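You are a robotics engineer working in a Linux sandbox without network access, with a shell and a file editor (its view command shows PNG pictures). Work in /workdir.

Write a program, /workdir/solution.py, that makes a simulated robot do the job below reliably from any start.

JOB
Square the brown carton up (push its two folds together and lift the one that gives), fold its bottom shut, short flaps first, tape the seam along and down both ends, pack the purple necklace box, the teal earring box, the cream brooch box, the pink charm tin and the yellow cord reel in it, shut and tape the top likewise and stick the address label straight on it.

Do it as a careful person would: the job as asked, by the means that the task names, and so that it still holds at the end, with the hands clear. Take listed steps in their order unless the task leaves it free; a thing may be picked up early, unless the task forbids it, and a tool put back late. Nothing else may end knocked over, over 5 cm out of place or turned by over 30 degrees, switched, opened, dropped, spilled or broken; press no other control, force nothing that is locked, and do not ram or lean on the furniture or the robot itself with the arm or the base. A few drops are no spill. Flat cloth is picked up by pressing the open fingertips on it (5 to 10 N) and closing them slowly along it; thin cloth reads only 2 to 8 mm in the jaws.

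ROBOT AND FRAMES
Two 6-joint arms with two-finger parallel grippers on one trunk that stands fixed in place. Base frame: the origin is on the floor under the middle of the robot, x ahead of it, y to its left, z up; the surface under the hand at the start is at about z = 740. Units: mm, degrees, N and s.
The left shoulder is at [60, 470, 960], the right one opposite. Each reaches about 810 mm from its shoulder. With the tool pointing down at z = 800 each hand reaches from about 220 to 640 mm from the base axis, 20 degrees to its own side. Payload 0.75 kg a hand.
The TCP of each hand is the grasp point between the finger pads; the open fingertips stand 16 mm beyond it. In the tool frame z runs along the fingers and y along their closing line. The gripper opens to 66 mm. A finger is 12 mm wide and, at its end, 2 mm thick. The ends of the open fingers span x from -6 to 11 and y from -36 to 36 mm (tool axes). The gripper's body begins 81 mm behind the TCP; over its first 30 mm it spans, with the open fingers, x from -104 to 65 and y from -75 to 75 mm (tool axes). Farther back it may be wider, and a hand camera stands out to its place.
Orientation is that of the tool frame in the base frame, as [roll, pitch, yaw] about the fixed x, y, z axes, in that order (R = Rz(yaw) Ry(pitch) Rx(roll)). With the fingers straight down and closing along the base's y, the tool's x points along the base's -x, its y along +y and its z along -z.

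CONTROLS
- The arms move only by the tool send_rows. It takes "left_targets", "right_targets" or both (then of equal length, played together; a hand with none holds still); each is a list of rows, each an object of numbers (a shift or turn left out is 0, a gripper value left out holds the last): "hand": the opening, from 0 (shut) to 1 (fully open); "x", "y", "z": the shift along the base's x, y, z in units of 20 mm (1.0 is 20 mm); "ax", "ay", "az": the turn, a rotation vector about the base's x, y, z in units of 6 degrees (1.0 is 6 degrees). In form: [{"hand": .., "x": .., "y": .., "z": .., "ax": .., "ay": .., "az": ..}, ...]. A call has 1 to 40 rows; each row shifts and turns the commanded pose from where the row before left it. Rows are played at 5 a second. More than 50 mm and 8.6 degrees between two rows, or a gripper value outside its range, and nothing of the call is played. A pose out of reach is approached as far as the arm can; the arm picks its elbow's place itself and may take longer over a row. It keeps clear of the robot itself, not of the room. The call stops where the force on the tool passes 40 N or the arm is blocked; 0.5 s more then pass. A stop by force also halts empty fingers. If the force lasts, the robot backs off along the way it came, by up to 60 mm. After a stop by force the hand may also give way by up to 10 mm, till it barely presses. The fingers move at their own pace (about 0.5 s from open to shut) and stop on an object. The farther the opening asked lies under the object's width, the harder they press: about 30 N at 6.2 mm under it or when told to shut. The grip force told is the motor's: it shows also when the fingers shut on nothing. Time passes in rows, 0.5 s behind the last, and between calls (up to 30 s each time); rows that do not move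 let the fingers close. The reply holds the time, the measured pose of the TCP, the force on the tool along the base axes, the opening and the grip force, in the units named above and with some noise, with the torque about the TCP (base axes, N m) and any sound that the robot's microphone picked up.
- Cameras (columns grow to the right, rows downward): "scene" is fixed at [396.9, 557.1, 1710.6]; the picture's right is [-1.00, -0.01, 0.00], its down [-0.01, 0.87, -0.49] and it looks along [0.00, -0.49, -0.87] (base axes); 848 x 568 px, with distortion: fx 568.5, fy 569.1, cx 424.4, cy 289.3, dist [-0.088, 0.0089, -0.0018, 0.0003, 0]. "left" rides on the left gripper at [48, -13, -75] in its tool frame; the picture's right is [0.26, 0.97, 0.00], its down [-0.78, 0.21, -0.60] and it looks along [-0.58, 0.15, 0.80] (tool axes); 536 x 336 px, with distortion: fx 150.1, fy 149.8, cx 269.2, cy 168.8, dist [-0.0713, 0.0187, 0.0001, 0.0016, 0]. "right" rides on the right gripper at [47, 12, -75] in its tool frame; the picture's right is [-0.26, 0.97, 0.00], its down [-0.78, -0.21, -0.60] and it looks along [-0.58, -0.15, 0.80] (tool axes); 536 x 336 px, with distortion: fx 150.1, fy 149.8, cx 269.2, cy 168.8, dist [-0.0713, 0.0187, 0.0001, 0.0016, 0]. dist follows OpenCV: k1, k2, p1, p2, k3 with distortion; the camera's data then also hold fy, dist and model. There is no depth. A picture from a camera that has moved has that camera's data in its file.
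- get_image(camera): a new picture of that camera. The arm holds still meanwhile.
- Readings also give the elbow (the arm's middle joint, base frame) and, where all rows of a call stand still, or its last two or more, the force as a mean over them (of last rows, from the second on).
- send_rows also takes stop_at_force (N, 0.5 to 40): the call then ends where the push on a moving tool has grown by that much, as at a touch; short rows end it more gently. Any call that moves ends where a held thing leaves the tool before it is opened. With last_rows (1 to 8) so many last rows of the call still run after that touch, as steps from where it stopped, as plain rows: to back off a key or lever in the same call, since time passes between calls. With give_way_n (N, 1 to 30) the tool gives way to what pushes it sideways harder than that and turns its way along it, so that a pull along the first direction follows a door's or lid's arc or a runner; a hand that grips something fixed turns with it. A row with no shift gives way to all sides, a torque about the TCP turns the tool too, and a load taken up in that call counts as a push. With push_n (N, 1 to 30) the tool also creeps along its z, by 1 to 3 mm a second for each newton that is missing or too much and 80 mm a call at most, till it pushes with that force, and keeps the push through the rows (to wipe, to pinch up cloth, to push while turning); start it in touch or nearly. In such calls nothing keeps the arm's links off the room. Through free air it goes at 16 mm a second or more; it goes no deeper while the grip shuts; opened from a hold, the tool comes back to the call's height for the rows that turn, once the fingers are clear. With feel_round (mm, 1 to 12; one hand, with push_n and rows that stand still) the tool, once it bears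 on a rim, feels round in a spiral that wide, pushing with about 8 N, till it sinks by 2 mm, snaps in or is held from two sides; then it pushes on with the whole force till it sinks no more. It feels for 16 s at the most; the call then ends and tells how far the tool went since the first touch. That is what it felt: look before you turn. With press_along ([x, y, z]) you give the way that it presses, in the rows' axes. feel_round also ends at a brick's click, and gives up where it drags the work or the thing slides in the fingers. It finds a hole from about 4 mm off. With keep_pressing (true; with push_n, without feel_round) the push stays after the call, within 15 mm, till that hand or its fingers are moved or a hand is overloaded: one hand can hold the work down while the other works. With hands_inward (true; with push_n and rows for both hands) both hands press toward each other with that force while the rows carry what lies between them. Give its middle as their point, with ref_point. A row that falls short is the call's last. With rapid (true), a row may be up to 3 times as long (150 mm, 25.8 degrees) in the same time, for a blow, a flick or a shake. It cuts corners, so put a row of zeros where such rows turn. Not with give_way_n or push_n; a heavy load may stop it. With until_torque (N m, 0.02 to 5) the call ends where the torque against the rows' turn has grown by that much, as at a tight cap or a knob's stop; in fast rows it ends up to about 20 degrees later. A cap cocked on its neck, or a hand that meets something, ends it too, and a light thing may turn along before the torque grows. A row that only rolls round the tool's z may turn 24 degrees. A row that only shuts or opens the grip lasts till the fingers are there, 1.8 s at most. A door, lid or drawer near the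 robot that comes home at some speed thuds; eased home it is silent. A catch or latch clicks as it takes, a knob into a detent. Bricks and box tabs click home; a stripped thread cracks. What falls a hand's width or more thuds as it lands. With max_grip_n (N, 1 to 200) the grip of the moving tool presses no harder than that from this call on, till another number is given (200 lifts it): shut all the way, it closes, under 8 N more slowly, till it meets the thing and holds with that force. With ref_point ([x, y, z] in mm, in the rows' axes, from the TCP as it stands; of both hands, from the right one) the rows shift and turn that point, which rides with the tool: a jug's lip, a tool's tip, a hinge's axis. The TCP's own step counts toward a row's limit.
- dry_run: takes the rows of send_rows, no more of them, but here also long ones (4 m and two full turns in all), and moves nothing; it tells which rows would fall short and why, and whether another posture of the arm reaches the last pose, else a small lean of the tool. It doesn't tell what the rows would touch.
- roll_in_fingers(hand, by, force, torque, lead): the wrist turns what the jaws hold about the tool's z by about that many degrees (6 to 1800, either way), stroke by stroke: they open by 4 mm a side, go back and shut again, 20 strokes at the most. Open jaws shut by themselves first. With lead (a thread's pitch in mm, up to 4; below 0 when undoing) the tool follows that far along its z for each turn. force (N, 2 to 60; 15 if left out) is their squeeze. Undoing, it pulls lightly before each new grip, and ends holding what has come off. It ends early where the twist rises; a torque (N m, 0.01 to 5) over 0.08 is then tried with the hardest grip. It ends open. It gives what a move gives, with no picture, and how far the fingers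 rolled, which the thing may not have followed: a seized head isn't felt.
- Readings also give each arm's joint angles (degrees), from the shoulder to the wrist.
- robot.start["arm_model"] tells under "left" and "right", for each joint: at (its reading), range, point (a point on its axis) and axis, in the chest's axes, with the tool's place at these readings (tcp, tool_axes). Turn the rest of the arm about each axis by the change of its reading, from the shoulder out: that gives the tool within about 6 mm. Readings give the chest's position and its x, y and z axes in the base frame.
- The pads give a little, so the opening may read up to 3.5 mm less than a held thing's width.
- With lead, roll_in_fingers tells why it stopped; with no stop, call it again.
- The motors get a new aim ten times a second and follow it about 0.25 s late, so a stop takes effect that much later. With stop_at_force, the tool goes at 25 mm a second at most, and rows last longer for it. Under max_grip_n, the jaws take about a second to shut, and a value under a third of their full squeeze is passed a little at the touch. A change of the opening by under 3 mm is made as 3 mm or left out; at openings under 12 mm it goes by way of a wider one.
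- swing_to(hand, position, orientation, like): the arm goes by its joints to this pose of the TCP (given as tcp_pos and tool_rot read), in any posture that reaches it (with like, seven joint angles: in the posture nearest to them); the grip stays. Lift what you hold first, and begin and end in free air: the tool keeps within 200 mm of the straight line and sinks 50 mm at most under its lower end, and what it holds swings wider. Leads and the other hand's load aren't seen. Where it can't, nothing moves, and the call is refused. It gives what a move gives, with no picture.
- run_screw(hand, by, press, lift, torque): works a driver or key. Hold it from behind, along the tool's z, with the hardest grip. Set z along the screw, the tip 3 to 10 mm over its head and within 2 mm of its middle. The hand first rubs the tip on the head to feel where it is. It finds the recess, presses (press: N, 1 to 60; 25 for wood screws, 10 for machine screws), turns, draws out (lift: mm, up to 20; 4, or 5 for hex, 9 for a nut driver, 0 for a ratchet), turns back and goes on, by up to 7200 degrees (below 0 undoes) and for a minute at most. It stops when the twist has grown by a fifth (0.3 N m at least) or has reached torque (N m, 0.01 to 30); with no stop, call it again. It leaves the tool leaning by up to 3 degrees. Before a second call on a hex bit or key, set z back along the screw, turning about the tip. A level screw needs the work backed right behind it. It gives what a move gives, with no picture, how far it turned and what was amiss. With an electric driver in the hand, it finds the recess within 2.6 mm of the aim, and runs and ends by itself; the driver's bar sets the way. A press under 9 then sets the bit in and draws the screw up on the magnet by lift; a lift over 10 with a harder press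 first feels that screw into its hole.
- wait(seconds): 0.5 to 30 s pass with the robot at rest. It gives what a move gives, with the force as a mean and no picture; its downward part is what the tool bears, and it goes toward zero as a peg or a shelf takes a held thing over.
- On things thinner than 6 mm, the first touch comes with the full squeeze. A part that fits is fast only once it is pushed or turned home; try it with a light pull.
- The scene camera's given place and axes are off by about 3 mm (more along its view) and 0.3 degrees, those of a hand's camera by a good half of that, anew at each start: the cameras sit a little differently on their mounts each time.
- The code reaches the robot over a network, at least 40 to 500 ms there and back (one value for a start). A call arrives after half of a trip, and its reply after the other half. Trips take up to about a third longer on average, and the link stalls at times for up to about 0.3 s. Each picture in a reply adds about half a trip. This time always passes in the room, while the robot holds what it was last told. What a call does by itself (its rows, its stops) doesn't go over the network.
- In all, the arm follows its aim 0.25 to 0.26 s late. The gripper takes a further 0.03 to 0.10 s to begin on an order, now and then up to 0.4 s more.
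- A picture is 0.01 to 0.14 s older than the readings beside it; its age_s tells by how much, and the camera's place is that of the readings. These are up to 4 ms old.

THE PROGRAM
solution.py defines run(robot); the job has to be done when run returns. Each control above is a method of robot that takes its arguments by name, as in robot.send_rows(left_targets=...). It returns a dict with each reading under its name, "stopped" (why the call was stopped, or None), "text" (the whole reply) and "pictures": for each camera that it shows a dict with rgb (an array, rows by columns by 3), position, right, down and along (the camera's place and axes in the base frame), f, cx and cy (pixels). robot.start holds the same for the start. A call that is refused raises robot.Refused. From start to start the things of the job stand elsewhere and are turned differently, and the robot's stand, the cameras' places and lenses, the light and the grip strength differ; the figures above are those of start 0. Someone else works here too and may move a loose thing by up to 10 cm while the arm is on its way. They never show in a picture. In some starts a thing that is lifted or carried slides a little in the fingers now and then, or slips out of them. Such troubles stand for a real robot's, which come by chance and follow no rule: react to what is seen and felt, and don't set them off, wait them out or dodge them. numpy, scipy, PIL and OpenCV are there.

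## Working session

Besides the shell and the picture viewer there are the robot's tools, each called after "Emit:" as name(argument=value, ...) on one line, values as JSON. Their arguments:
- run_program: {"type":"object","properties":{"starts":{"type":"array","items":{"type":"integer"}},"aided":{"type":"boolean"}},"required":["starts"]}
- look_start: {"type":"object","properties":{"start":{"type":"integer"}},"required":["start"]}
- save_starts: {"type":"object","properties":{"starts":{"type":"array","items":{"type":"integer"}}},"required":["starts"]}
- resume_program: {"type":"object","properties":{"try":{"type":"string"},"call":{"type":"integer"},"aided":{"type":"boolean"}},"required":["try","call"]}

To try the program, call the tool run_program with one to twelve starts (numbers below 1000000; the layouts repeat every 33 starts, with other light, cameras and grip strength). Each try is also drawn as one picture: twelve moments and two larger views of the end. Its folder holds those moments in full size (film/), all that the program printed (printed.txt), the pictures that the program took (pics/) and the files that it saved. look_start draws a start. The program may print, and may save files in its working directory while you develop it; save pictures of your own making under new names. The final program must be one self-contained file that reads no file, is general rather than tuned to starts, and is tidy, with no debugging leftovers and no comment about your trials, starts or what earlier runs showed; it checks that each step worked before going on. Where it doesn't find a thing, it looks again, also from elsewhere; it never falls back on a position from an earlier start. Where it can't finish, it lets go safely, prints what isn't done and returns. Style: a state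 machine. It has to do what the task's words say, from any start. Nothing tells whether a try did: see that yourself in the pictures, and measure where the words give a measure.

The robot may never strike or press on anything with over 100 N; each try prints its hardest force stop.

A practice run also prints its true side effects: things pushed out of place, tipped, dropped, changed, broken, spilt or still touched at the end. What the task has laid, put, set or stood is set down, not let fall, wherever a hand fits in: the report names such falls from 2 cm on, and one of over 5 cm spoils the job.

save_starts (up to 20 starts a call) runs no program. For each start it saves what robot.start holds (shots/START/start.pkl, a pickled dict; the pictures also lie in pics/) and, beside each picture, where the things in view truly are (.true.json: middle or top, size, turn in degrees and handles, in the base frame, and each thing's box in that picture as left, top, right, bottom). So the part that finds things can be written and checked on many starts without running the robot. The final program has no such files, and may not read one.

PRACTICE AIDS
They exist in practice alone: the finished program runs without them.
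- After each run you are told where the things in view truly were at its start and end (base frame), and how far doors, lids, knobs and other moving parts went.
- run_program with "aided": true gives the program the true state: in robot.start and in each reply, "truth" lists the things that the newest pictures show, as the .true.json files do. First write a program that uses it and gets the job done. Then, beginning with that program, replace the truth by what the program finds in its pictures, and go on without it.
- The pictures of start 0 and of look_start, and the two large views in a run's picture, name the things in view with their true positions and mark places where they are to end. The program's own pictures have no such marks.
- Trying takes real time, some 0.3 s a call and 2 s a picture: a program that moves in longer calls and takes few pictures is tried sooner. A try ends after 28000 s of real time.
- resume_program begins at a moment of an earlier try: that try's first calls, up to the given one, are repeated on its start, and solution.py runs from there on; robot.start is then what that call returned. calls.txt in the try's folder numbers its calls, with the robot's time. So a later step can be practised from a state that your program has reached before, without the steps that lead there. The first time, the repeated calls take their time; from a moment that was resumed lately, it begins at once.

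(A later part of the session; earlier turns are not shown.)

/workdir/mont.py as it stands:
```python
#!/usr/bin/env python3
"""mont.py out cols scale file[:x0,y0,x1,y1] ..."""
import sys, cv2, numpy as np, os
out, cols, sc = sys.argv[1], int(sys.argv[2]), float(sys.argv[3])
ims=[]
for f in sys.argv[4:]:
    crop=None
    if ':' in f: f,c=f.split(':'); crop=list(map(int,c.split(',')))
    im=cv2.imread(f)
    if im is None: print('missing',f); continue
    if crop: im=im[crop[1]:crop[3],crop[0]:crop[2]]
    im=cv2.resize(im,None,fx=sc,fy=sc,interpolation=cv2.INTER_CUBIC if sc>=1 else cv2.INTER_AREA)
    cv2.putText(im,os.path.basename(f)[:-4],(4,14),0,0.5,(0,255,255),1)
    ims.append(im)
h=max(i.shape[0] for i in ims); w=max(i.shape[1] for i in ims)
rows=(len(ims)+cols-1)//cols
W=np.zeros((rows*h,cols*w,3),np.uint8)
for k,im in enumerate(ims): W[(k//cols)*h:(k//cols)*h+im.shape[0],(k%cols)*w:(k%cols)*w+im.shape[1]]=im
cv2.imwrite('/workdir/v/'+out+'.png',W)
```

```bash
cd /workdir; cat src/eyes.py
```

```text
from edges import *

# ---------------------------------------------------------------- finding things

# A tint is how the logarithm of a colour differs from the table's: in brightness, in red less green, and in green less blue.
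TINTING = np.array([[1 / 3, 1, 0], [1 / 3, -1, 1], [1 / 3, 0, -1]])
RED, WHITE, BROWN, DARK = (-0.55, 0.7, -0.14), (0.23, -0.12, -0.19), (-0.24, 0.06, 0.06), (-0.78, -0.13, -0.25)
TOPS = ((-0.41, 0.2, -0.49), (-0.34, -0.69, -0.23), WHITE, WHITE, DARK)
TIN_LID = block((-19, 19), (-19, 19), (17.5, 18), drum=True)
MARKS = {name: [(TIN_LID if name == "charm tin" else SHAPES[name][0], tint)] for name, tint in zip(GOODS, TOPS)}
MARKS.update(carton=[(Box(np.eye(4), (LENGTH + WIDTH, HEIGHT + 2 * FLAP, 8)), BROWN)],
             gun=[(SHAPES["gun"][0], RED), (SHAPES["gun"][3], RED)],
             label=[(SHAPES["label"][0], WHITE), (block((60, 82), (-55, 55), (-1, 0)), DARK)],
             board=[(SHAPES["board"][0], (-0.27, -0.09, -0.24))])
OUTLINES = dict(SHAPES, gun=SHAPES["gun"][:4], board=[Box(np.eye(4), (180, 290, 11))], easel=SHAPES["easel"][:1])
OUTLINES["charm tin"] = SHAPES["charm tin"] + [TIN_LID]
HEIGHTS = dict(carton=6.0, gun=29.0, label=75.0, board=5.5)       # of the middles of things above the table
GOES_WITH = {"label": ("feeder",), "table": ("side wall", "odds and ends")}
CELL = 4.0
SHADE = 0.6                      # a thing may be in shadow, so looking darker counts for less
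GLARE = math.log(254 + 12)       # the brightest that a picture can show
EVERYWHERE = vec(180, -730), vec(820, 600)


def likeness(views, P, tint, others=()):
    """How like a tint the pictures show some points to be, from 0 to 1, and how well they show them past some boxes."""
    total, weights = np.zeros(P.shape[:-1]), np.full(P.shape[:-1], 0.01)
    for view in views:
        uv, way = view.project(P), view.T[:3, 3] - P
        colour = np.minimum(view.table + np.linalg.solve(TINTING.T, tint), GLARE)
        off = (view.sample(view.log, uv) - colour) @ TINTING / (vec(0.13, 0.05, 0.05) + 0.25 * np.abs(tint))
        off[..., 0] = np.maximum(off[..., 0], off[..., 0] * SHADE)
        far = np.linalg.norm(way, axis=-1)
        weight = view.sees(uv) * np.minimum(view.f[0] / far, 0.7) * (np.maximum(way[..., 2], 0) / far) ** 2
        for box in others:
            weight *= ~box.hides(view.T[:3, 3], P)
        total, weights = total + weight * np.exp(-0.5 * (off * off).sum(-1)), weights + weight
    return total / weights, weights


def stencil(box, turn):
    """Weights that add up a map inside the footprint of a turned box, less what lies just round it."""
    size = math.ceil((np.linalg.norm(box.T[:2, 3]) + np.linalg.norm(box.half[:2]) + 14) / CELL)
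    steps = np.arange(-size, size + 1) * CELL
    P = np.dstack([*np.meshgrid(steps, steps), np.zeros((len(steps),) * 2)]) @ rot(Z, turn) + Z * box.T[2, 3]
    distance = box.distance(P)
    inside, ring = distance < 0, (distance > 2) & (distance < 14)
    return inside / inside.sum() - 0.7 * ring / ring.sum()


def spot(views, name, height, area, taken, last=()):
    """The few poses at which the colours of a thing are best seen in an area, each with its score; where it was last has a lead."""
    xs, ys = (np.arange(a, b, CELL) for a, b in zip(*area))
    P = np.dstack([*np.meshgrid(xs, ys), np.zeros((len(ys), len(xs)))])
    marks = MARKS[name]
    turns = range(0, 360 if len(marks) > 1 else 1 if marks[0][0].drum else 180, 10)
    scores = 0
    for box, tint in marks:
        like = likeness(views, P + Z * (height + box.T[2, 3] + box.half[2]), tint)[0]
        for other in taken:
            like[other.distance(P + Z * other.T[2, 3]) < 0] = 0
        scores = scores + np.array([cv2.filter2D(like, -1, stencil(box, turn), borderType=cv2.BORDER_CONSTANT) for turn in turns]) / len(marks)
    out = [(T.copy(), 1.4 * scores[:, np.linalg.norm(P[..., :2] - T[:2, 3], axis=-1) < 6].max(initial=0.1)) for T in last]
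    least = max(0.12, scores.max() / 2)
    for _ in range(3):
        k, row, column = np.unravel_index(scores.argmax(), scores.shape)
        if scores.max() > least:
            out.append((pose(P[row, column] + Z * height, rot(Z, turns[k])), scores.max()))
        scores[:, np.linalg.norm(P - P[row, column], axis=-1) < marks[0][0].half[0] + 15] = 0
    return out


def flat_carton(T):
    """The flat carton on a footprint; the end toward the robot is to be its bottom."""
    along = T[:3, 0] * np.sign(T[1, 0])
    return Carton(pose(T[:3, 3], np.column_stack([along, Z, np.cross(along, Z)])))


def outline(name, T):
    return flat_carton(T).boxes() if name == "carton" else [part.moved(T) for part in OUTLINES[name]]


def stance(carton, x):
    """The carton slid over the table, and then perhaps with its corners and its upper flaps bent."""
    out = carton.copy(slid(carton.T, x), carton.corner + sum(x[3:4]))
    for wall, by in zip(WALLS, x[4:]):
        out.flaps[upper(carton), wall] += by
    return out.settled()


def read_flaps(views, carton, others):
    """The standing carton with each of its upper flaps at the angle that the pictures bear out best."""
    end = upper(carton)
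    for wall in LONG + LONG[:1] + SHORT:
        if wall in SHORT and max(carton.flaps[end, over] for over in LONG) > 25:
            break
        k, expected = 4 + list(carton.flaps).index((end, wall)), carton.flaps[end, wall]
        rest = carton.boxes()
        flap, scores = rest.pop(k), {}
        rest = [Box(box.T, 2 * box.half + 14) for box in rest]
        for angle in range(5 * round(min(expected, 0) / 5) - 15, 91 if wall in LONG else 116, 5):
            box = Box(carton.flap(end, wall, angle) @ pose(Z * FLAP / 2), 2 * flap.half)
            gains = Edges(views, lambda _: [box], np.zeros(0), rest + others, 12).gains(1.5)
            scores[angle] = (gains - 0.1).sum() - 0.04 * min(abs(angle - expected), 40)
        carton.flaps[end, wall] = max(scores, key=scores.get)
    return carton


class Eyes:
    """Takes the pictures, and keeps the room's things where the pictures show them."""

    def __init__(self, hands):
        self.hands, self.arm, self.room, self.things = hands, hands.arm, hands.room, hands.room.things
        self.seats = unpack(0 * ERROR_SPREAD)[1]
        self.tables = {}

    def look(self, *cameras):
        if set(cameras) & set(SIDE):
            self.hands.call("wait", seconds=0.5)
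        return [self.toned(self.take(camera)) for camera in cameras]

    def take(self, camera):
        return View(camera, self.hands.call("get_image", camera=camera)["pictures"][camera], self.arm, self.seats[camera])

    def toned(self, view):
        """Notes in a picture what colour the table has in it, or would have if the picture were not overexposed."""
        P = np.stack(np.meshgrid(np.arange(250, 800, 12.0), np.arange(-660, 520, 12.0), TABLE), -1).reshape(-1, 3)
        for box in self.room.boxes(("table", "unknown")):
            P = P[~box.hides(view.T[:3, 3], P + Z)]
        uv = view.project(P)
        colours = view.sample(view.log, uv)[view.sees(uv)]
        if len(colours) > 150:
            self.tables[view.camera] = tone = np.median(colours[colours.mean(1) >= np.median(colours.mean(1))], 0)
            for k, warmer in ((1, 0.23), (0, 0.16)):
                if tone[k] > GLARE - 0.02:
                    tone[k] = max(tone[k], tone[k + 1] + warmer)
        view.table = self.tables.get(view.camera, np.log(vec(210, 170, 120)))
        return view

    def others(self, *names):
        """What may hide some things."""
        held = [box for arm in self.arm.values() if arm.load and arm.load.name not in names for box in arm.load.boxes(arm.at @ arm.hold)]
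        return self.room.boxes(("table", "platform", "odds", "side wall") + names) + held

    def around(self, name, margin):
        P = np.vstack([box.frame(100) for box in self.things[name].boxes()])[:, :2]
        return P.min(0) - margin, P.max(0) + margin

    def find(self, name, views, area=EVERYWHERE, least=0.025):
        """Looks for a thing in an area by its colours, and lays its edges on those in the pictures. Tells whether it is there."""
        others = self.others(name, *GOES_WITH.get(name, ()))
        height = TABLE + (HEIGHTS[name] if name in HEIGHTS else SHAPES[name][0].half[2] + 2 * HEIGHTS["board"])
        top, found, last = least, None, [self.things[name].T] if name in self.things and name != "carton" else []
        for T, colour in spot(views, name, height, area, [box for box in others if name in GOODS and box.name != "board"], last):
            if name in GOODS and self.room.ground(SHAPES[name][0].moved(T)) == TABLE:
                T[2, 3] = TABLE + SHAPES[name][0].half[2]
            seen = fit(views, lambda x: outline(name, slid(T, x)), (12, 12, 10), others, 10 if name in GOODS else 14)
            if colour * seen.share > top:
                top, found = colour * seen.share, slid(T, seen.x)
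        self.note("find", name, found, top)
        if found is not None:
            self.put(name, found)
        return found is not None

    def put(self, name, T):
        if name == "carton":
            self.things[name] = flat_carton(T)
            return
        for part in (name, *GOES_WITH.get(name, ())):
            self.things.setdefault(part, Thing(part, T)).T = T

    def survey(self, views):
        """Learns the robot's errors and the places of the things from many pictures. Gives the things that it does not find."""
        offsets, self.seats = unpack(calibrate(views))
        for side, arm in self.arm.items():
            arm.offsets, arm.stand = offsets[side], np.eye(4)
        views = [self.toned(view) for view in views]
        starts = [pose((700, y, TABLE), rot(Z, turn)) for y in (-120, 0, 120) for turn in (-15, 0, 15)]
        seen, T = max(((fit(views, lambda x: outline("easel", slid(T, x)), (60, 70, 10), (), 30, 4), T) for T in starts), key=lambda pair: pair[0].score)
        self.note("easel", slid(T, seen.x)[:2, 3], heading(slid(T, seen.x)[:3, 0]), seen.share)
        self.put("easel", slid(T, seen.x))
        T = pose((250, -75, TABLE))
        seen = fit(views, lambda x: outline("table", slid(T, x)), (90, 100, 2), self.others(), 30, 4)
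        self.note("table", slid(T, seen.x)[:2, 3], heading(slid(T, seen.x)[:3, 0]), seen.share)
        self.put("table", slid(T, seen.x))
        missing = ["table"] * int(seen.share < 0.1) + [name for name in ("gun", "label", "carton", "board") if not self.find(name, views)]
        missing = missing or [name for name in GOODS if not (self.find(name, views, self.around("board", 0)) or self.find(name, views))]
        if not missing:
            self.level(views)
        return missing

    def level(self, views):
        """Finds how high the robot truly stands, and how it leans, from the heights of the things on the table."""
        names = GOODS + ("gun", "label", "carton")
        poses = [self.things[name].T for name in names]
        poses[-1] = pose(poses[-1][:3, 3], rot(Z, heading(poses[-1][:3, 0])))

        def stand(x):
            return pose((400, 0, TABLE + x[0]), from_rotvec((x[1], x[2], 0))) @ pose((-400, 0, -TABLE))

        def moved(x):
            return [slid(T, by) for T, by in zip(poses, x[3:].reshape(-1, 3))]

        x = np.zeros(3 + 3 * len(names))
        for _ in range(2):
            x = polish(views, lambda x: [box for name, T in zip(names, moved(x)) for box in outline(name, T)], x,
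                       np.diag(np.r_[0.1, 10, 10, np.full(3 * len(names), 0.05)]), self.things["feeder"].boxes(), 12,
                       lambda x: [stand(x) @ view.T for view in views])
        self.note("stand", x[:3])
        for name, T in zip(names, moved(x)):
            self.put(name, T)
        for arm in self.arm.values():
            arm.stand = stand(x)

    def thing(self, name, *cameras):
        """Looks for a thing round about where it was, and with both hands' cameras also everywhere else. Tells whether it is found."""
        views = self.look(*cameras)
        return self.find(name, views, self.around(name, 130), 0.035) or set(cameras) > set(SIDE) and self.find(name, views, least=0.05)

    def nearest(self, views, guesses, reach):
        """The one of some guesses at the carton that fits the pictures best when it is slid by up to reach."""
        others = self.others("carton")
        starts = [guess.copy(shifted(guess.T, (x, y, 0))) for guess in guesses
                  for x, y in itertools.product(range(-reach, reach + 1, 40), repeat=2) if math.hypot(x, y) <= reach + 10]
        fits = [fit(views, lambda x: stance(start, x).boxes(), (25, 25, 12), others, 18) for start in starts]
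        return max(((seen, stance(start, seen.x)) for seen, start in zip(fits, starts)), key=lambda pair: pair[0].score)[1]

    def carton(self, views, guesses, flaps):
        """The carton as some pictures show it, with or without its upper flaps measured; None if they don't show it."""
        others, top, found = self.others("carton"), 0.12, None
        for reach in (0, 120):
            carton, spread = self.nearest(views, guesses, reach), (5, 5, 2, 10)
            if flaps and carton.stands():
                carton, spread = read_flaps(views, carton, others), spread + (6, 6, 6, 6)
            seen = fit(views, lambda x: stance(carton, x).boxes(), spread, others, 12, 0 if carton.stands() else 1)
            if seen.share > top * (1.15 if found else 1):
                top, found = seen.share, stance(carton, seen.x)
            if top > (0.22 if carton.stands() else 0.19) and gap(found.T, guesses[0].T)[0] < 14:
                break
        self.note("carton", found, top, reach)
        return found

    def held(self, side):
        """Measures how a thing sits in a hand, where it may swing or slide. Tells whether it is seen there."""
        arm = self.arm[side]
        views, name, was = self.look("scene", side), arm.load.name, arm.at @ arm.hold
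        others = self.others(name) + arm.load.boxes(was)[len(OUTLINES[name]):]
        pivot = pose(arm.at[:3, 3], was[:3, :3])
        if name == "gun":
            starts = [(0, 1), (0, 2)]
        else:
            starts = [(along, 1) for along in (0, 20, -20, 40, -40, 60, -60) if abs(along) < SHAPES[name][0].half[0]]
        top, found = 0.17 if name == "gun" else 0.08, None
        for along, wide in starts:
            def placed(x):
                return pivot @ nudge(x) @ inv(pivot) @ shifted(was, level(arm.at[:3, 0]) * along)

            seen = fit(views, lambda x: outline(name, placed(x)), wide * vec(8, 4, 5, 6, 8, 12), others, 6, 6)
            score = seen.share if name == "gun" else (seen.share + 0.1) * self.coloured(views, name, placed(seen.x)) * (1.2 if along == 0 else 1)
            if score > top:
                top, found = score, placed(seen.x)
            if name == "gun" and top > 0.2:
                break
        self.note("held", name, found, top)
        if found is not None:
            arm.hold = inv(arm.at) @ found
        return found is not None

    def hanging(self, views, T, droop):
        """The pose of the label's pinched end, which may have turned and slid from this one; None if no label is seen there."""
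        top, found = 0.05, None
        for turn in (0, 20, -20, 40, -40):
            def placed(x, bent=True):
                return T @ pose(PINCH + (x[0], x[1], 0), rot(Z, turn + x[2]) @ rot(Y, (droop + x[3]) * bent)) @ pose(-PINCH)

            seen = fit(views, lambda x: outline("label", placed(x)), (16, 24, 12, 8), (), 8, 5)
            score = (seen.share + 0.1) * self.coloured(views, "label", placed(seen.x))
            if score > top:
                top, found = score, placed(seen.x, False)
        self.note("hanging", found is not None and np.r_[apply(inv(T) @ found, PINCH)[:2] - PINCH[:2], heading((inv(T) @ found)[:3, 0])], top)
        return found

    def coloured(self, views, name, T):
        """How much of the top of a thing at a pose has its colour, as far as the pictures show it."""
        box, tint = MARKS[name][0]
        steps = np.linspace(-0.7, 0.7, 9)
        P = apply(T @ box.T, np.array([(x, y, 1) for x in steps for y in steps]) * box.half)
        like, weights = likeness(views, P + Z, tint, self.others(name))
        return like @ weights / weights.sum()

    def label_on(self, views, T):
        """The pose of the label if it lies flat near a pose, else None."""
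        seen = fit(views, lambda x: outline("label", slid(T, x)), (30, 25, 15), (), 10, 4)
        self.note("label", slid(T, seen.x), seen.share)
        return slid(T, seen.x) if seen.share > 0.15 and self.coloured(views, "label", slid(T, seen.x)) > 0.25 else None

    def tape_on(self, views, carton):
        """Whether a strip of another colour than the card runs all along the carton's seam."""
        P = apply(seam_frame(carton), np.stack(np.meshgrid(np.linspace(-95, 95, 11), (-45, -10, 10, 45), 0), -1)[:, :, 0])
        contrasts = []
        for view in views:
            uv = view.project(P)
            tints = view.sample(view.log, uv) @ TINTING
            contrasts.append(np.linalg.norm(tints[[1, 2]] - tints[[0, 3]], axis=-1).min(0) * view.sees(uv).all(0))
        self.note("tape", np.max(contrasts, 0) * 10)
        return np.mean(np.max(contrasts, 0) > 0.12) > 0.8
```

```bash
cd /workdir; P=runs/116_start79/pics; python3 mont.py m 4 0.8 $(for n in 824 828 837 847 851 864 876 885; do echo $P/${n}_scene.png:150,0,686,336; done) $P/{825,829,839,848,852,866,877,886}_right.png; cp v/m.png v/m1.png;  P=runs/116_start85/pics; python3 mont.py m 4 0.8 $(for n in 794 798 807 817 821 825 838 848; do echo $P/${n}_scene.png:150,0,686,336; done) $P/{795,799,809,818,822,826,835,850}_right.png; ls $P | grep png | tail -80 | head -20 | tr '\n' ' '
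```

```text
735_right.png 738_scene.png 739_right.png 742_scene.png 743_right.png 755_scene.png 756_left.png 757_right.png 762_scene.png 763_left.png 764_right.png 767_scene.png 768_right.png 771_scene.png 772_right.png 775_scene.png 776_right.png 784_scene.png 785_left.png 786_right.png 
```

View /workdir/v/m1.png

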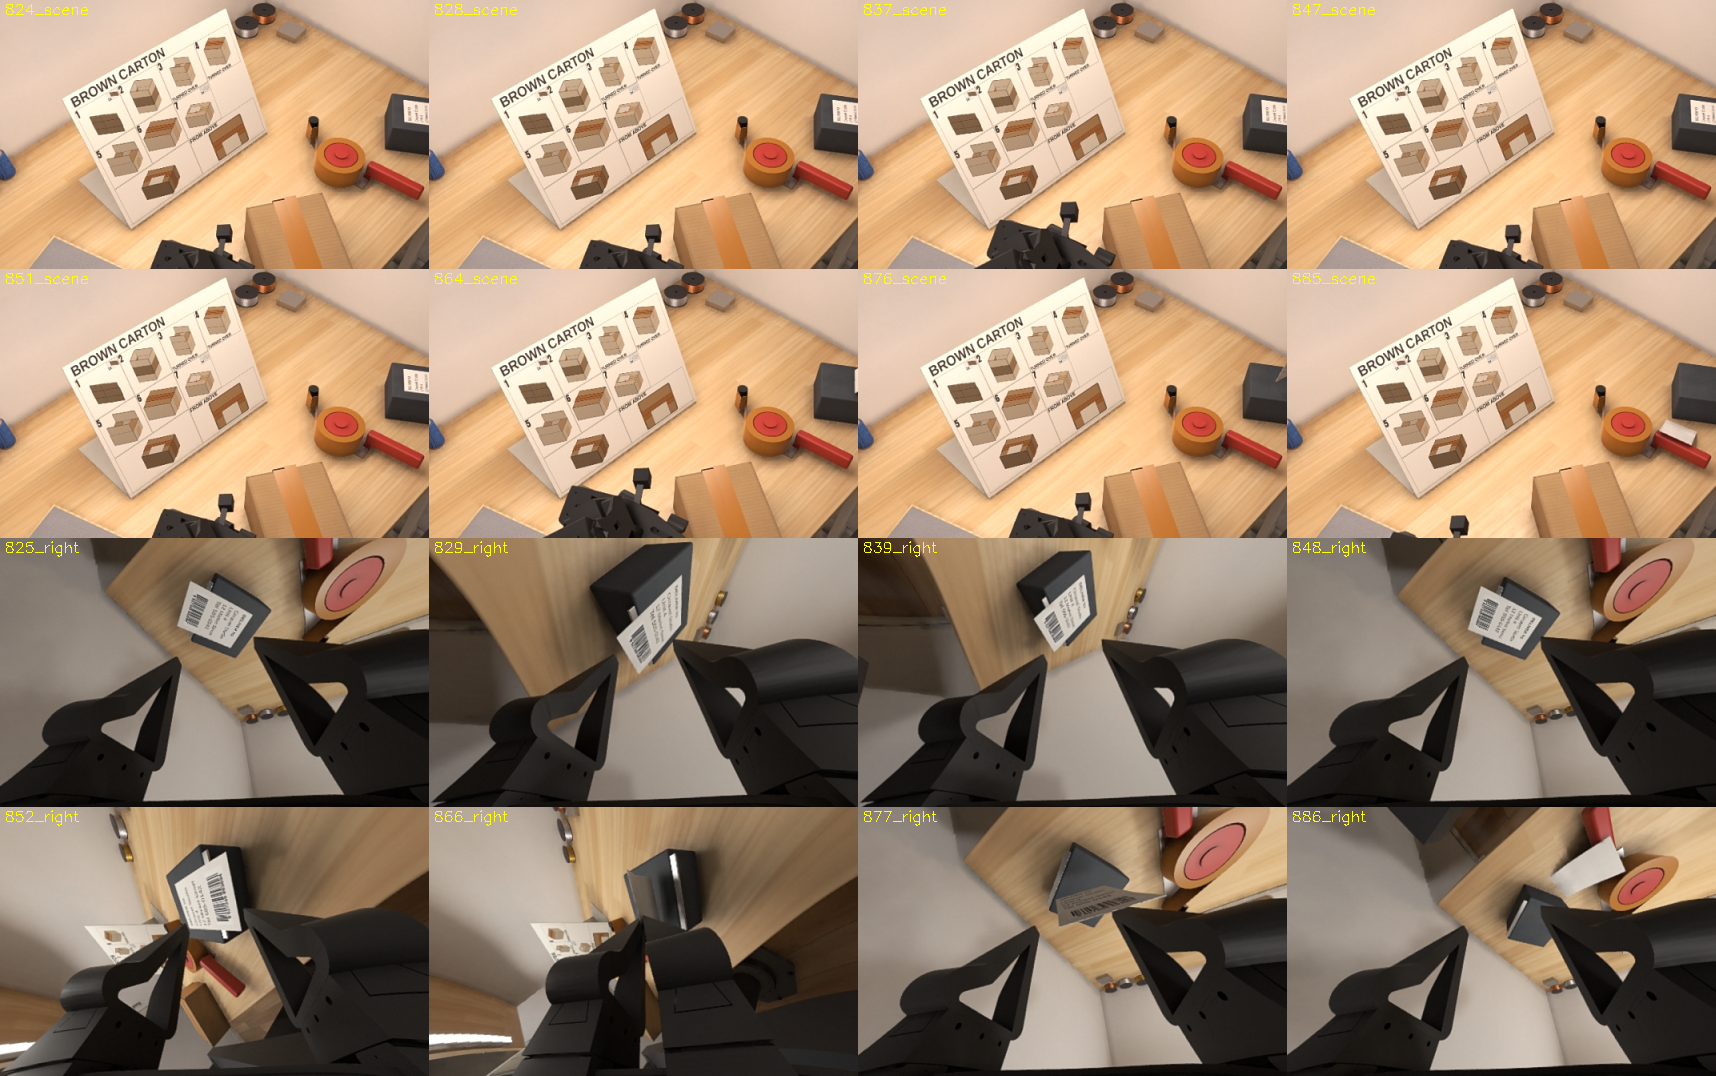

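View /workdir/v/m.png

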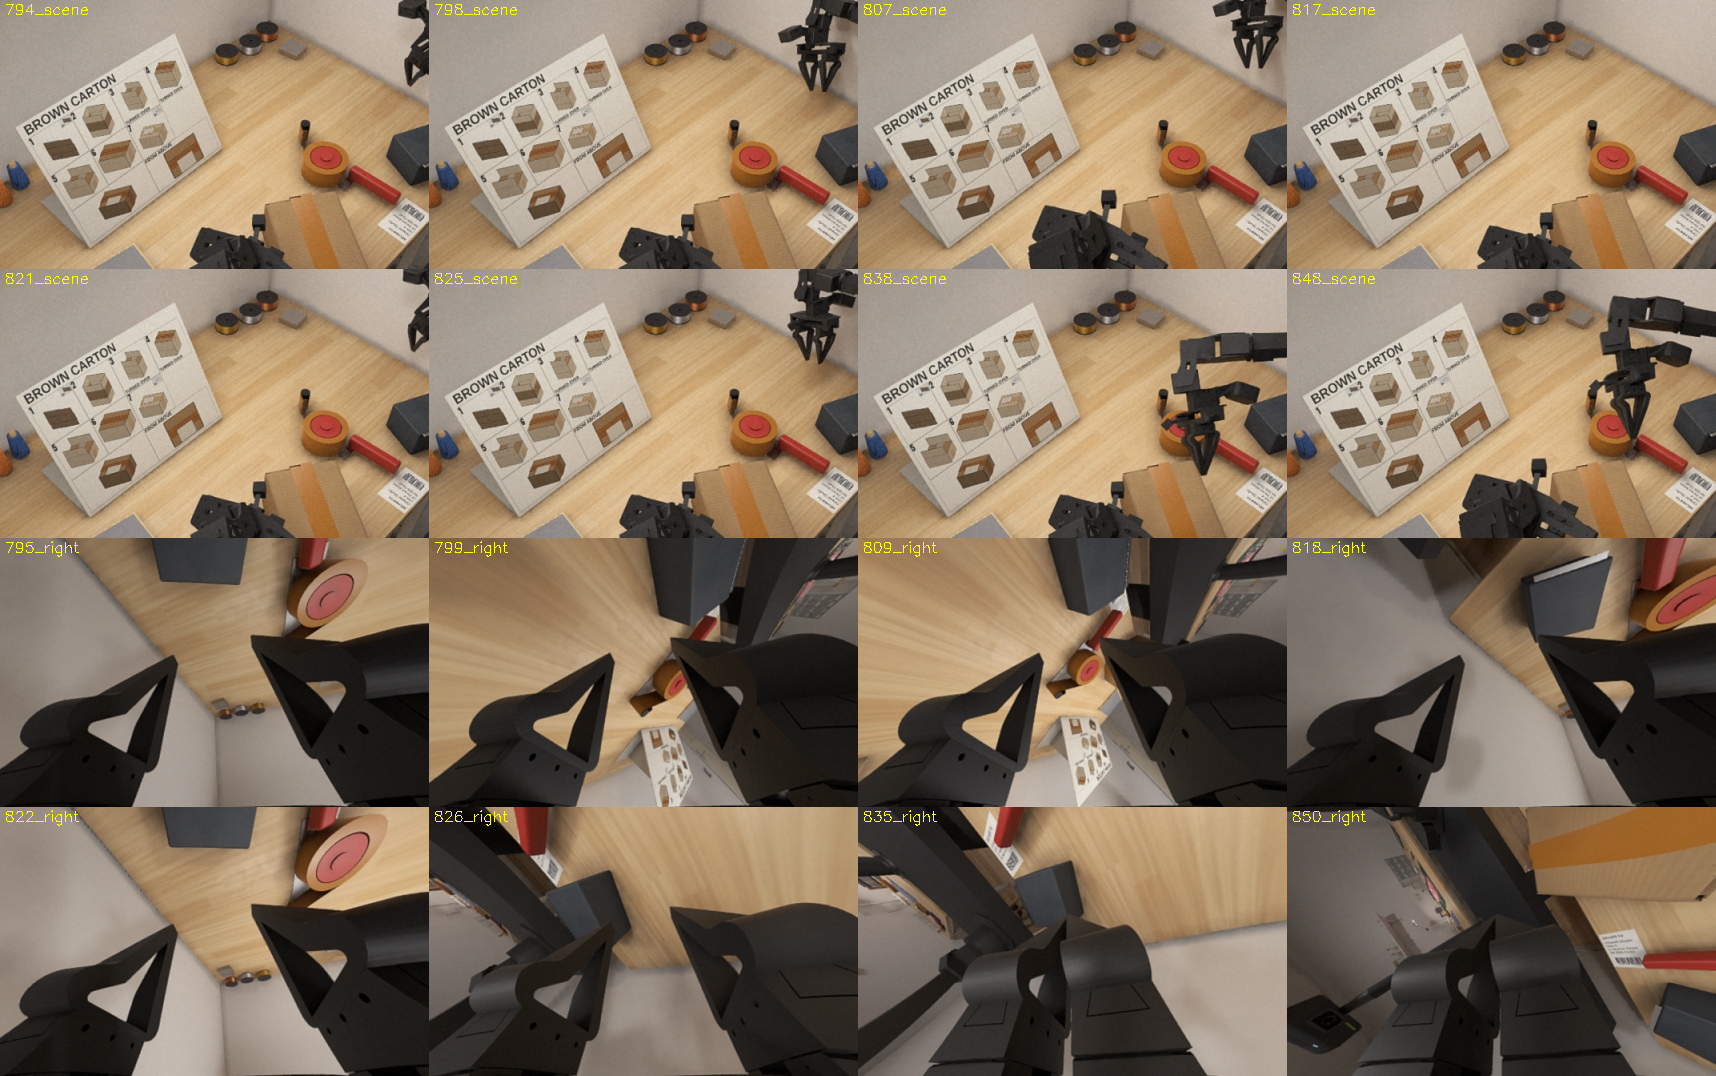

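```bash
cd /workdir; P=runs/116_start85/pics; Q=runs/116_start79/pics; python3 mont.py m 3 1 $P/{771,775,784}_scene.png:312,0,848,336 $P/{772,776,786}_right.png $P/785_left.png $Q/865_left.png $Q/838_left.png $Q/{828,851,864}_scene.png:312,0,848,336; cat src/arms.py
```

```text
from bodies import *

# ---------------------------------------------------------------- arms

FRICTION = vec(0.15, 0.42, 0.05, 0.15, 0.22, 0.2)      # degrees by which a moving joint trails its aim
LOAD_FRICTION = vec(0, 0.09, 0.13, 0, 0, 0)            # and per N m of its load
SAG = vec(0, 0.16, 0.12, 0.45, 0.3, 0)                 # degrees per N m of gravity
GIVE = vec(0.355, 0.16, 0.12, 0.55, 0.3, 3.0)           # degrees per N m that the tool puts on its work


class Trouble(Exception):
    """A step did not work."""


def gravity(side, q):
    """Rough torque (N m) that the arm's own weight puts on each joint."""
    T, elbow, wrist = forward(side, q)
    axes = jacobian(side, q)[3:].T
    s = shoulder(side)
    masses = [((s + elbow) / 2, 0.8, 1), ((elbow + wrist) / 2, 0.9, 2), (wrist + T[:3, 2] * 90 - T[:3, 0] * 15, 0.9, 5)]
    return np.array([sum(axes[j] @ np.cross((c - p) / 1000, -9.81 * m * Z) for c, m, last in masses if j <= last)
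                     for j, p in enumerate([s, s, elbow, wrist, wrist, wrist])])


class Arm:
    """One arm: turns true poses of the tool into commands, and its readings into true poses."""

    def __init__(self, side, reply):
        self.side = side
        self.offsets, self.stand = np.zeros(6), np.eye(4)
        self.read(reply)
        self.opening = OPEN
        self.drift = np.zeros(6)
        self.push = np.zeros(3)
        self.command = forward(side, self.q - SAG * gravity(side, self.q))[0]
        self.aimed = self.q.copy()
        self.lost = False
        self.load, self.hold, self.weight = None, None, 0.0

    def read(self, reply):
        s = self.side
        self.raw = pose(reply[s + "_tcp_pos"], Rotation.from_euler("xyz", reply[s + "_tool_rot"], degrees=True).as_matrix())
        self.q = np.delete(np.array(reply[s + "_joint angles"], float), 2)
        self.force = np.array(reply.get(s + "_mean force", reply[s + "_force"]), float)
        self.jaws = reply[s + "_finger_gap"]
        self.squeeze = reply[s + "_gripper_force"]

    def true(self, q):
        return self.stand @ forward(self.side, q + self.offsets)[0]

    @property
    def at(self):
        """Where the tool truly is."""
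        return self.true(self.q) @ inv(forward(self.side, self.q)[0]) @ self.raw

    @property
    def goal(self):
        """Where the tool was last sent."""
        return self.true(self.aimed)

    def solve(self, T):
        """Joint readings that put the tool at a true pose; None if it is out of reach."""
        q = inverse(self.side, inv(self.stand) @ T)
        if q is None:
            return None
        q -= self.offsets
        return q if np.all(q > JOINT_LO + [1, 1, 12, 1, 1, 1]) and np.all(q < JOINT_HI - 1.5) else None

    def plan(self, run):
        """Commands for a run of joint readings and pushes, with friction and sag allowed for."""
        out, last, drift = [], self.aimed, self.drift
        for q, push in run:
            drift = np.clip(drift + (q - last) / 0.2, -1, 1)
            g = gravity(self.side, q)
            lead = drift * (FRICTION + LOAD_FRICTION * np.abs(g)) - SAG * g
            lead += GIVE * np.degrees((push + self.weight * Z) @ jacobian(self.side, q)[:3]) / 1000
            out.append((forward(self.side, q + lead)[0], q, drift, push))
            last = q
        return out

    def halted(self, way, reason):
        """A touch leaves the command on its way, as far as the tool got; other stops make it the measured pose."""
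        if "measured one" in reason:
            self.command = self.raw.copy()
        else:
            fine = [blend(A, B, s) for A, B in zip(way, way[1:]) for s in np.linspace(0, 1, 8)]
            lead = way[0][:3, 3] - forward(self.side, self.aimed)[0][:3, 3]
            ahead = unit(way[-1][:3, 3] - way[0][:3, 3] + 1e-9)
            here = shifted(self.raw, lead - ahead * (lead @ ahead))
            self.command = min(fine, key=lambda T: np.dot(gap(T, here), (1, 0.5)))
        self.aimed = self.q.copy()
        self.push = np.zeros(3)
        self.lost = True

    def resync(self):
        """In free air, what the tool is off its aim tells how far the robot's command has strayed."""
        aimed = forward(self.side, self.aimed)[0]
        self.command = pose(self.command[:3, 3] + self.raw[:3, 3] - aimed[:3, 3],
                            self.command[:3, :3] @ aimed[:3, :3].T @ self.raw[:3, :3])
        self.aimed = self.q.copy()
        self.lost = False


class Hands:
    """Moves one or both arms along true poses."""

    def __init__(self, robot):
        self.robot = robot
        self.reply = robot.start
        self.arm = {side: Arm(side, robot.start) for side in SIDE}
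        self.heard = collections.Counter()

    def call(self, name, **arguments):
        try:
            reply = getattr(self.robot, name)(**arguments)
        except self.robot.Refused as refusal:
            raise Trouble(str(refusal)) from refusal
        if "t" in reply:
            self.reply = reply
            for arm in self.arm.values():
                arm.read(reply)
            self.heard.update(re.findall(r"\w+", " ".join(re.findall(r"heard: (.*)", reply["text"]))))
        return reply

    def play(self, joints, jaws, in_step=False, **options):
        """Plays runs of joint readings, with the jaws set at once or in step with them. Gives the reason if the robot stopped."""
        plans = {s: self.arm[s].plan(run) for s, run in joints.items()}
        steps = {s: [] for s in plans}
        last = {s: self.arm[s].command for s in plans}
        for i in range(len(next(iter(plans.values())))):
            n = max(max(d / 48, a / 8.4) for d, a in (gap(last[s], plans[s][i][0]) for s in plans))
            n = max(1, math.ceil(n))
            for s in plans:
                steps[s] += [(blend(last[s], plans[s][i][0], (k + 1) / n),) + plans[s][i][1:] for k in range(n)]
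                last[s] = plans[s][i][0]
        count = len(next(iter(steps.values())))
        openings = {s: [None] * count for s in steps}
        for s, opening in jaws.items():
            openings[s] = np.linspace(self.arm[s].opening if in_step else opening, opening, count + 1)[1:]
            self.arm[s].opening = opening
        size = math.ceil(count / math.ceil(count / 40))
        for i in range(0, count, size):
            ways = {s: [self.arm[s].command] + [step[0] for step in steps[s][i:i + size]] for s in steps}
            rows = {s + "_targets": list(map(self.row, way, way[1:], openings[s][i:])) for s, way in ways.items()}
            reply = self.call("send_rows", **rows, **options)
            for s in steps:
                arm = self.arm[s]
                if reply["stopped"]:
                    arm.halted(ways[s], reply["stopped"])
                else:
                    arm.command, arm.aimed, arm.drift, arm.push = steps[s][i:i + size][-1]
            if reply["stopped"]:
                for arm in self.arm.values():
                    if "measured one" in reply["stopped"]:
                        arm.halted(None, reply["stopped"])
                return reply["stopped"]
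        return None

    @staticmethod
    def row(A, B, opening):
        shift = (B[:3, 3] - A[:3, 3]) / 20
        turn = to_rotvec(B[:3, :3] @ A[:3, :3].T) / 6
        row = dict(zip(("x", "y", "z", "ax", "ay", "az"), (round(float(v), 5) for v in (*shift, *turn))))
        if opening is not None:
            row["hand"] = float(np.clip(opening / OPEN, 0, 1))
        return row

    def move(self, left=None, right=None, step=25.0, turn=7.0, jaws=None, rest=1, push=None, least=1, **options):
        """Takes the tools straight through true poses, at so many mm and degrees a row."""
        jaws = jaws or {}
        ways = {s: w if isinstance(w, list) else [w] for s, w in (("left", left), ("right", right)) if w is not None}
        here = {s: self.arm[s].goal for s in SIDE if s in {*ways, *jaws, *(push or ())}}
        joints = {s: [self.arm[s].aimed] for s in here}
        for i in range(max([len(w) for w in ways.values()], default=0)):
            there = {s: ways[s][min(i, len(ways[s]) - 1)] if s in ways else here[s] for s in here}
            n = max(least, math.ceil(max(max(d / step, a / turn) for d, a in (gap(here[s], there[s]) for s in here)) - 1e-6))
            for s in here:
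                for k in range(n):
                    T = blend(here[s], there[s], (k + 1) / n)
                    q = self.arm[s].solve(T)
                    if q is None:
                        raise Trouble(f"the {s} hand cannot reach {np.round(T[:3, 3])}")
                    joints[s].append(q)
            here = there
        runs = {}
        for s, run in joints.items():
            before = self.arm[s].push
            after = np.asarray((push or {}).get(s, before), float)
            run = run[1:] or run * least
            run = [(q, before + (after - before) * (k + 1) / len(run)) for k, q in enumerate(run)]
            runs[s] = run + run[-1:] * rest
        if stopped := self.play(runs, jaws, **options):
            raise Trouble(stopped.partition(" (the")[0])

    def spread(self, routes, step):
        """Rows of joint readings, as many for each arm, that lead along routes."""
        runs = {s: [self.arm[s].aimed] for s in routes}
        for s, route in routes.items():
            for q in route:
                last = runs[s][-1]
                n = math.ceil(max(gap(forward(s, last)[0], forward(s, q)[0])[0], np.abs(q - last).max() * 5.5) / step)
                runs[s] += list(np.linspace(last, q, n + 1)[1:]) + [q]
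        count = max(map(len, runs.values()))
        return {s: (run + run[-1:] * count)[1:count] for s, run in runs.items()}

    def glide(self, runs, jaws):
        return self.play({s: [(q, np.zeros(3)) for q in run] for s, run in runs.items()}, jaws)

    def grip(self, left=None, right=None, rest=3, **options):
        jaws = {s: v for s, v in (("left", left), ("right", right)) if v is not None}
        self.move(jaws=jaws, rest=rest, **options)

    def free(self, left=None, right=None, within=2.5, **options):
        """A move through free air that ends on the pose."""
        ways = {s: w if isinstance(w, list) else [w] for s, w in (("left", left), ("right", right)) if w is not None}
        for attempt in range(3):
            self.move(**ways, **options)
            ways = {s: w[-1:] for s, w in ways.items() if gap(self.arm[s].at, w[-1])[0] > within or self.arm[s].lost}
            if not ways or attempt == 2:
                break
            for s in ways:
                self.arm[s].resync()
        for s, way in ways.items():
            if gap(self.arm[s].at, way[-1])[0] > 14:
                raise Trouble(f"the {s} hand stops {gap(self.arm[s].at, way[-1])[0]:.0f} mm short")

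    def touch(self, way, most, left=None, right=None, **options):
        """From these poses the hands feel their way on, by so many mm at most. Tells whether all met something."""
        starts = {s: T for s, T in (("left", left), ("right", right)) if T is not None}
        self.move(**starts, step=6, **options)
        trail = {s: (self.arm[s].goal[:3, 3] - self.arm[s].at[:3, 3]) @ way for s in starts}
        for depth in np.arange(3, most + 1, 3):
            self.move(**{s: shifted(starts[s], way * depth) for s in trail}, rest=1)
            trail = {s: min(before, behind) for s, before in trail.items()
                     if (behind := (self.arm[s].goal[:3, 3] - self.arm[s].at[:3, 3]) @ way) < min(before, 1.5) + 3.5}
            if not trail:
                return True
        return False
```

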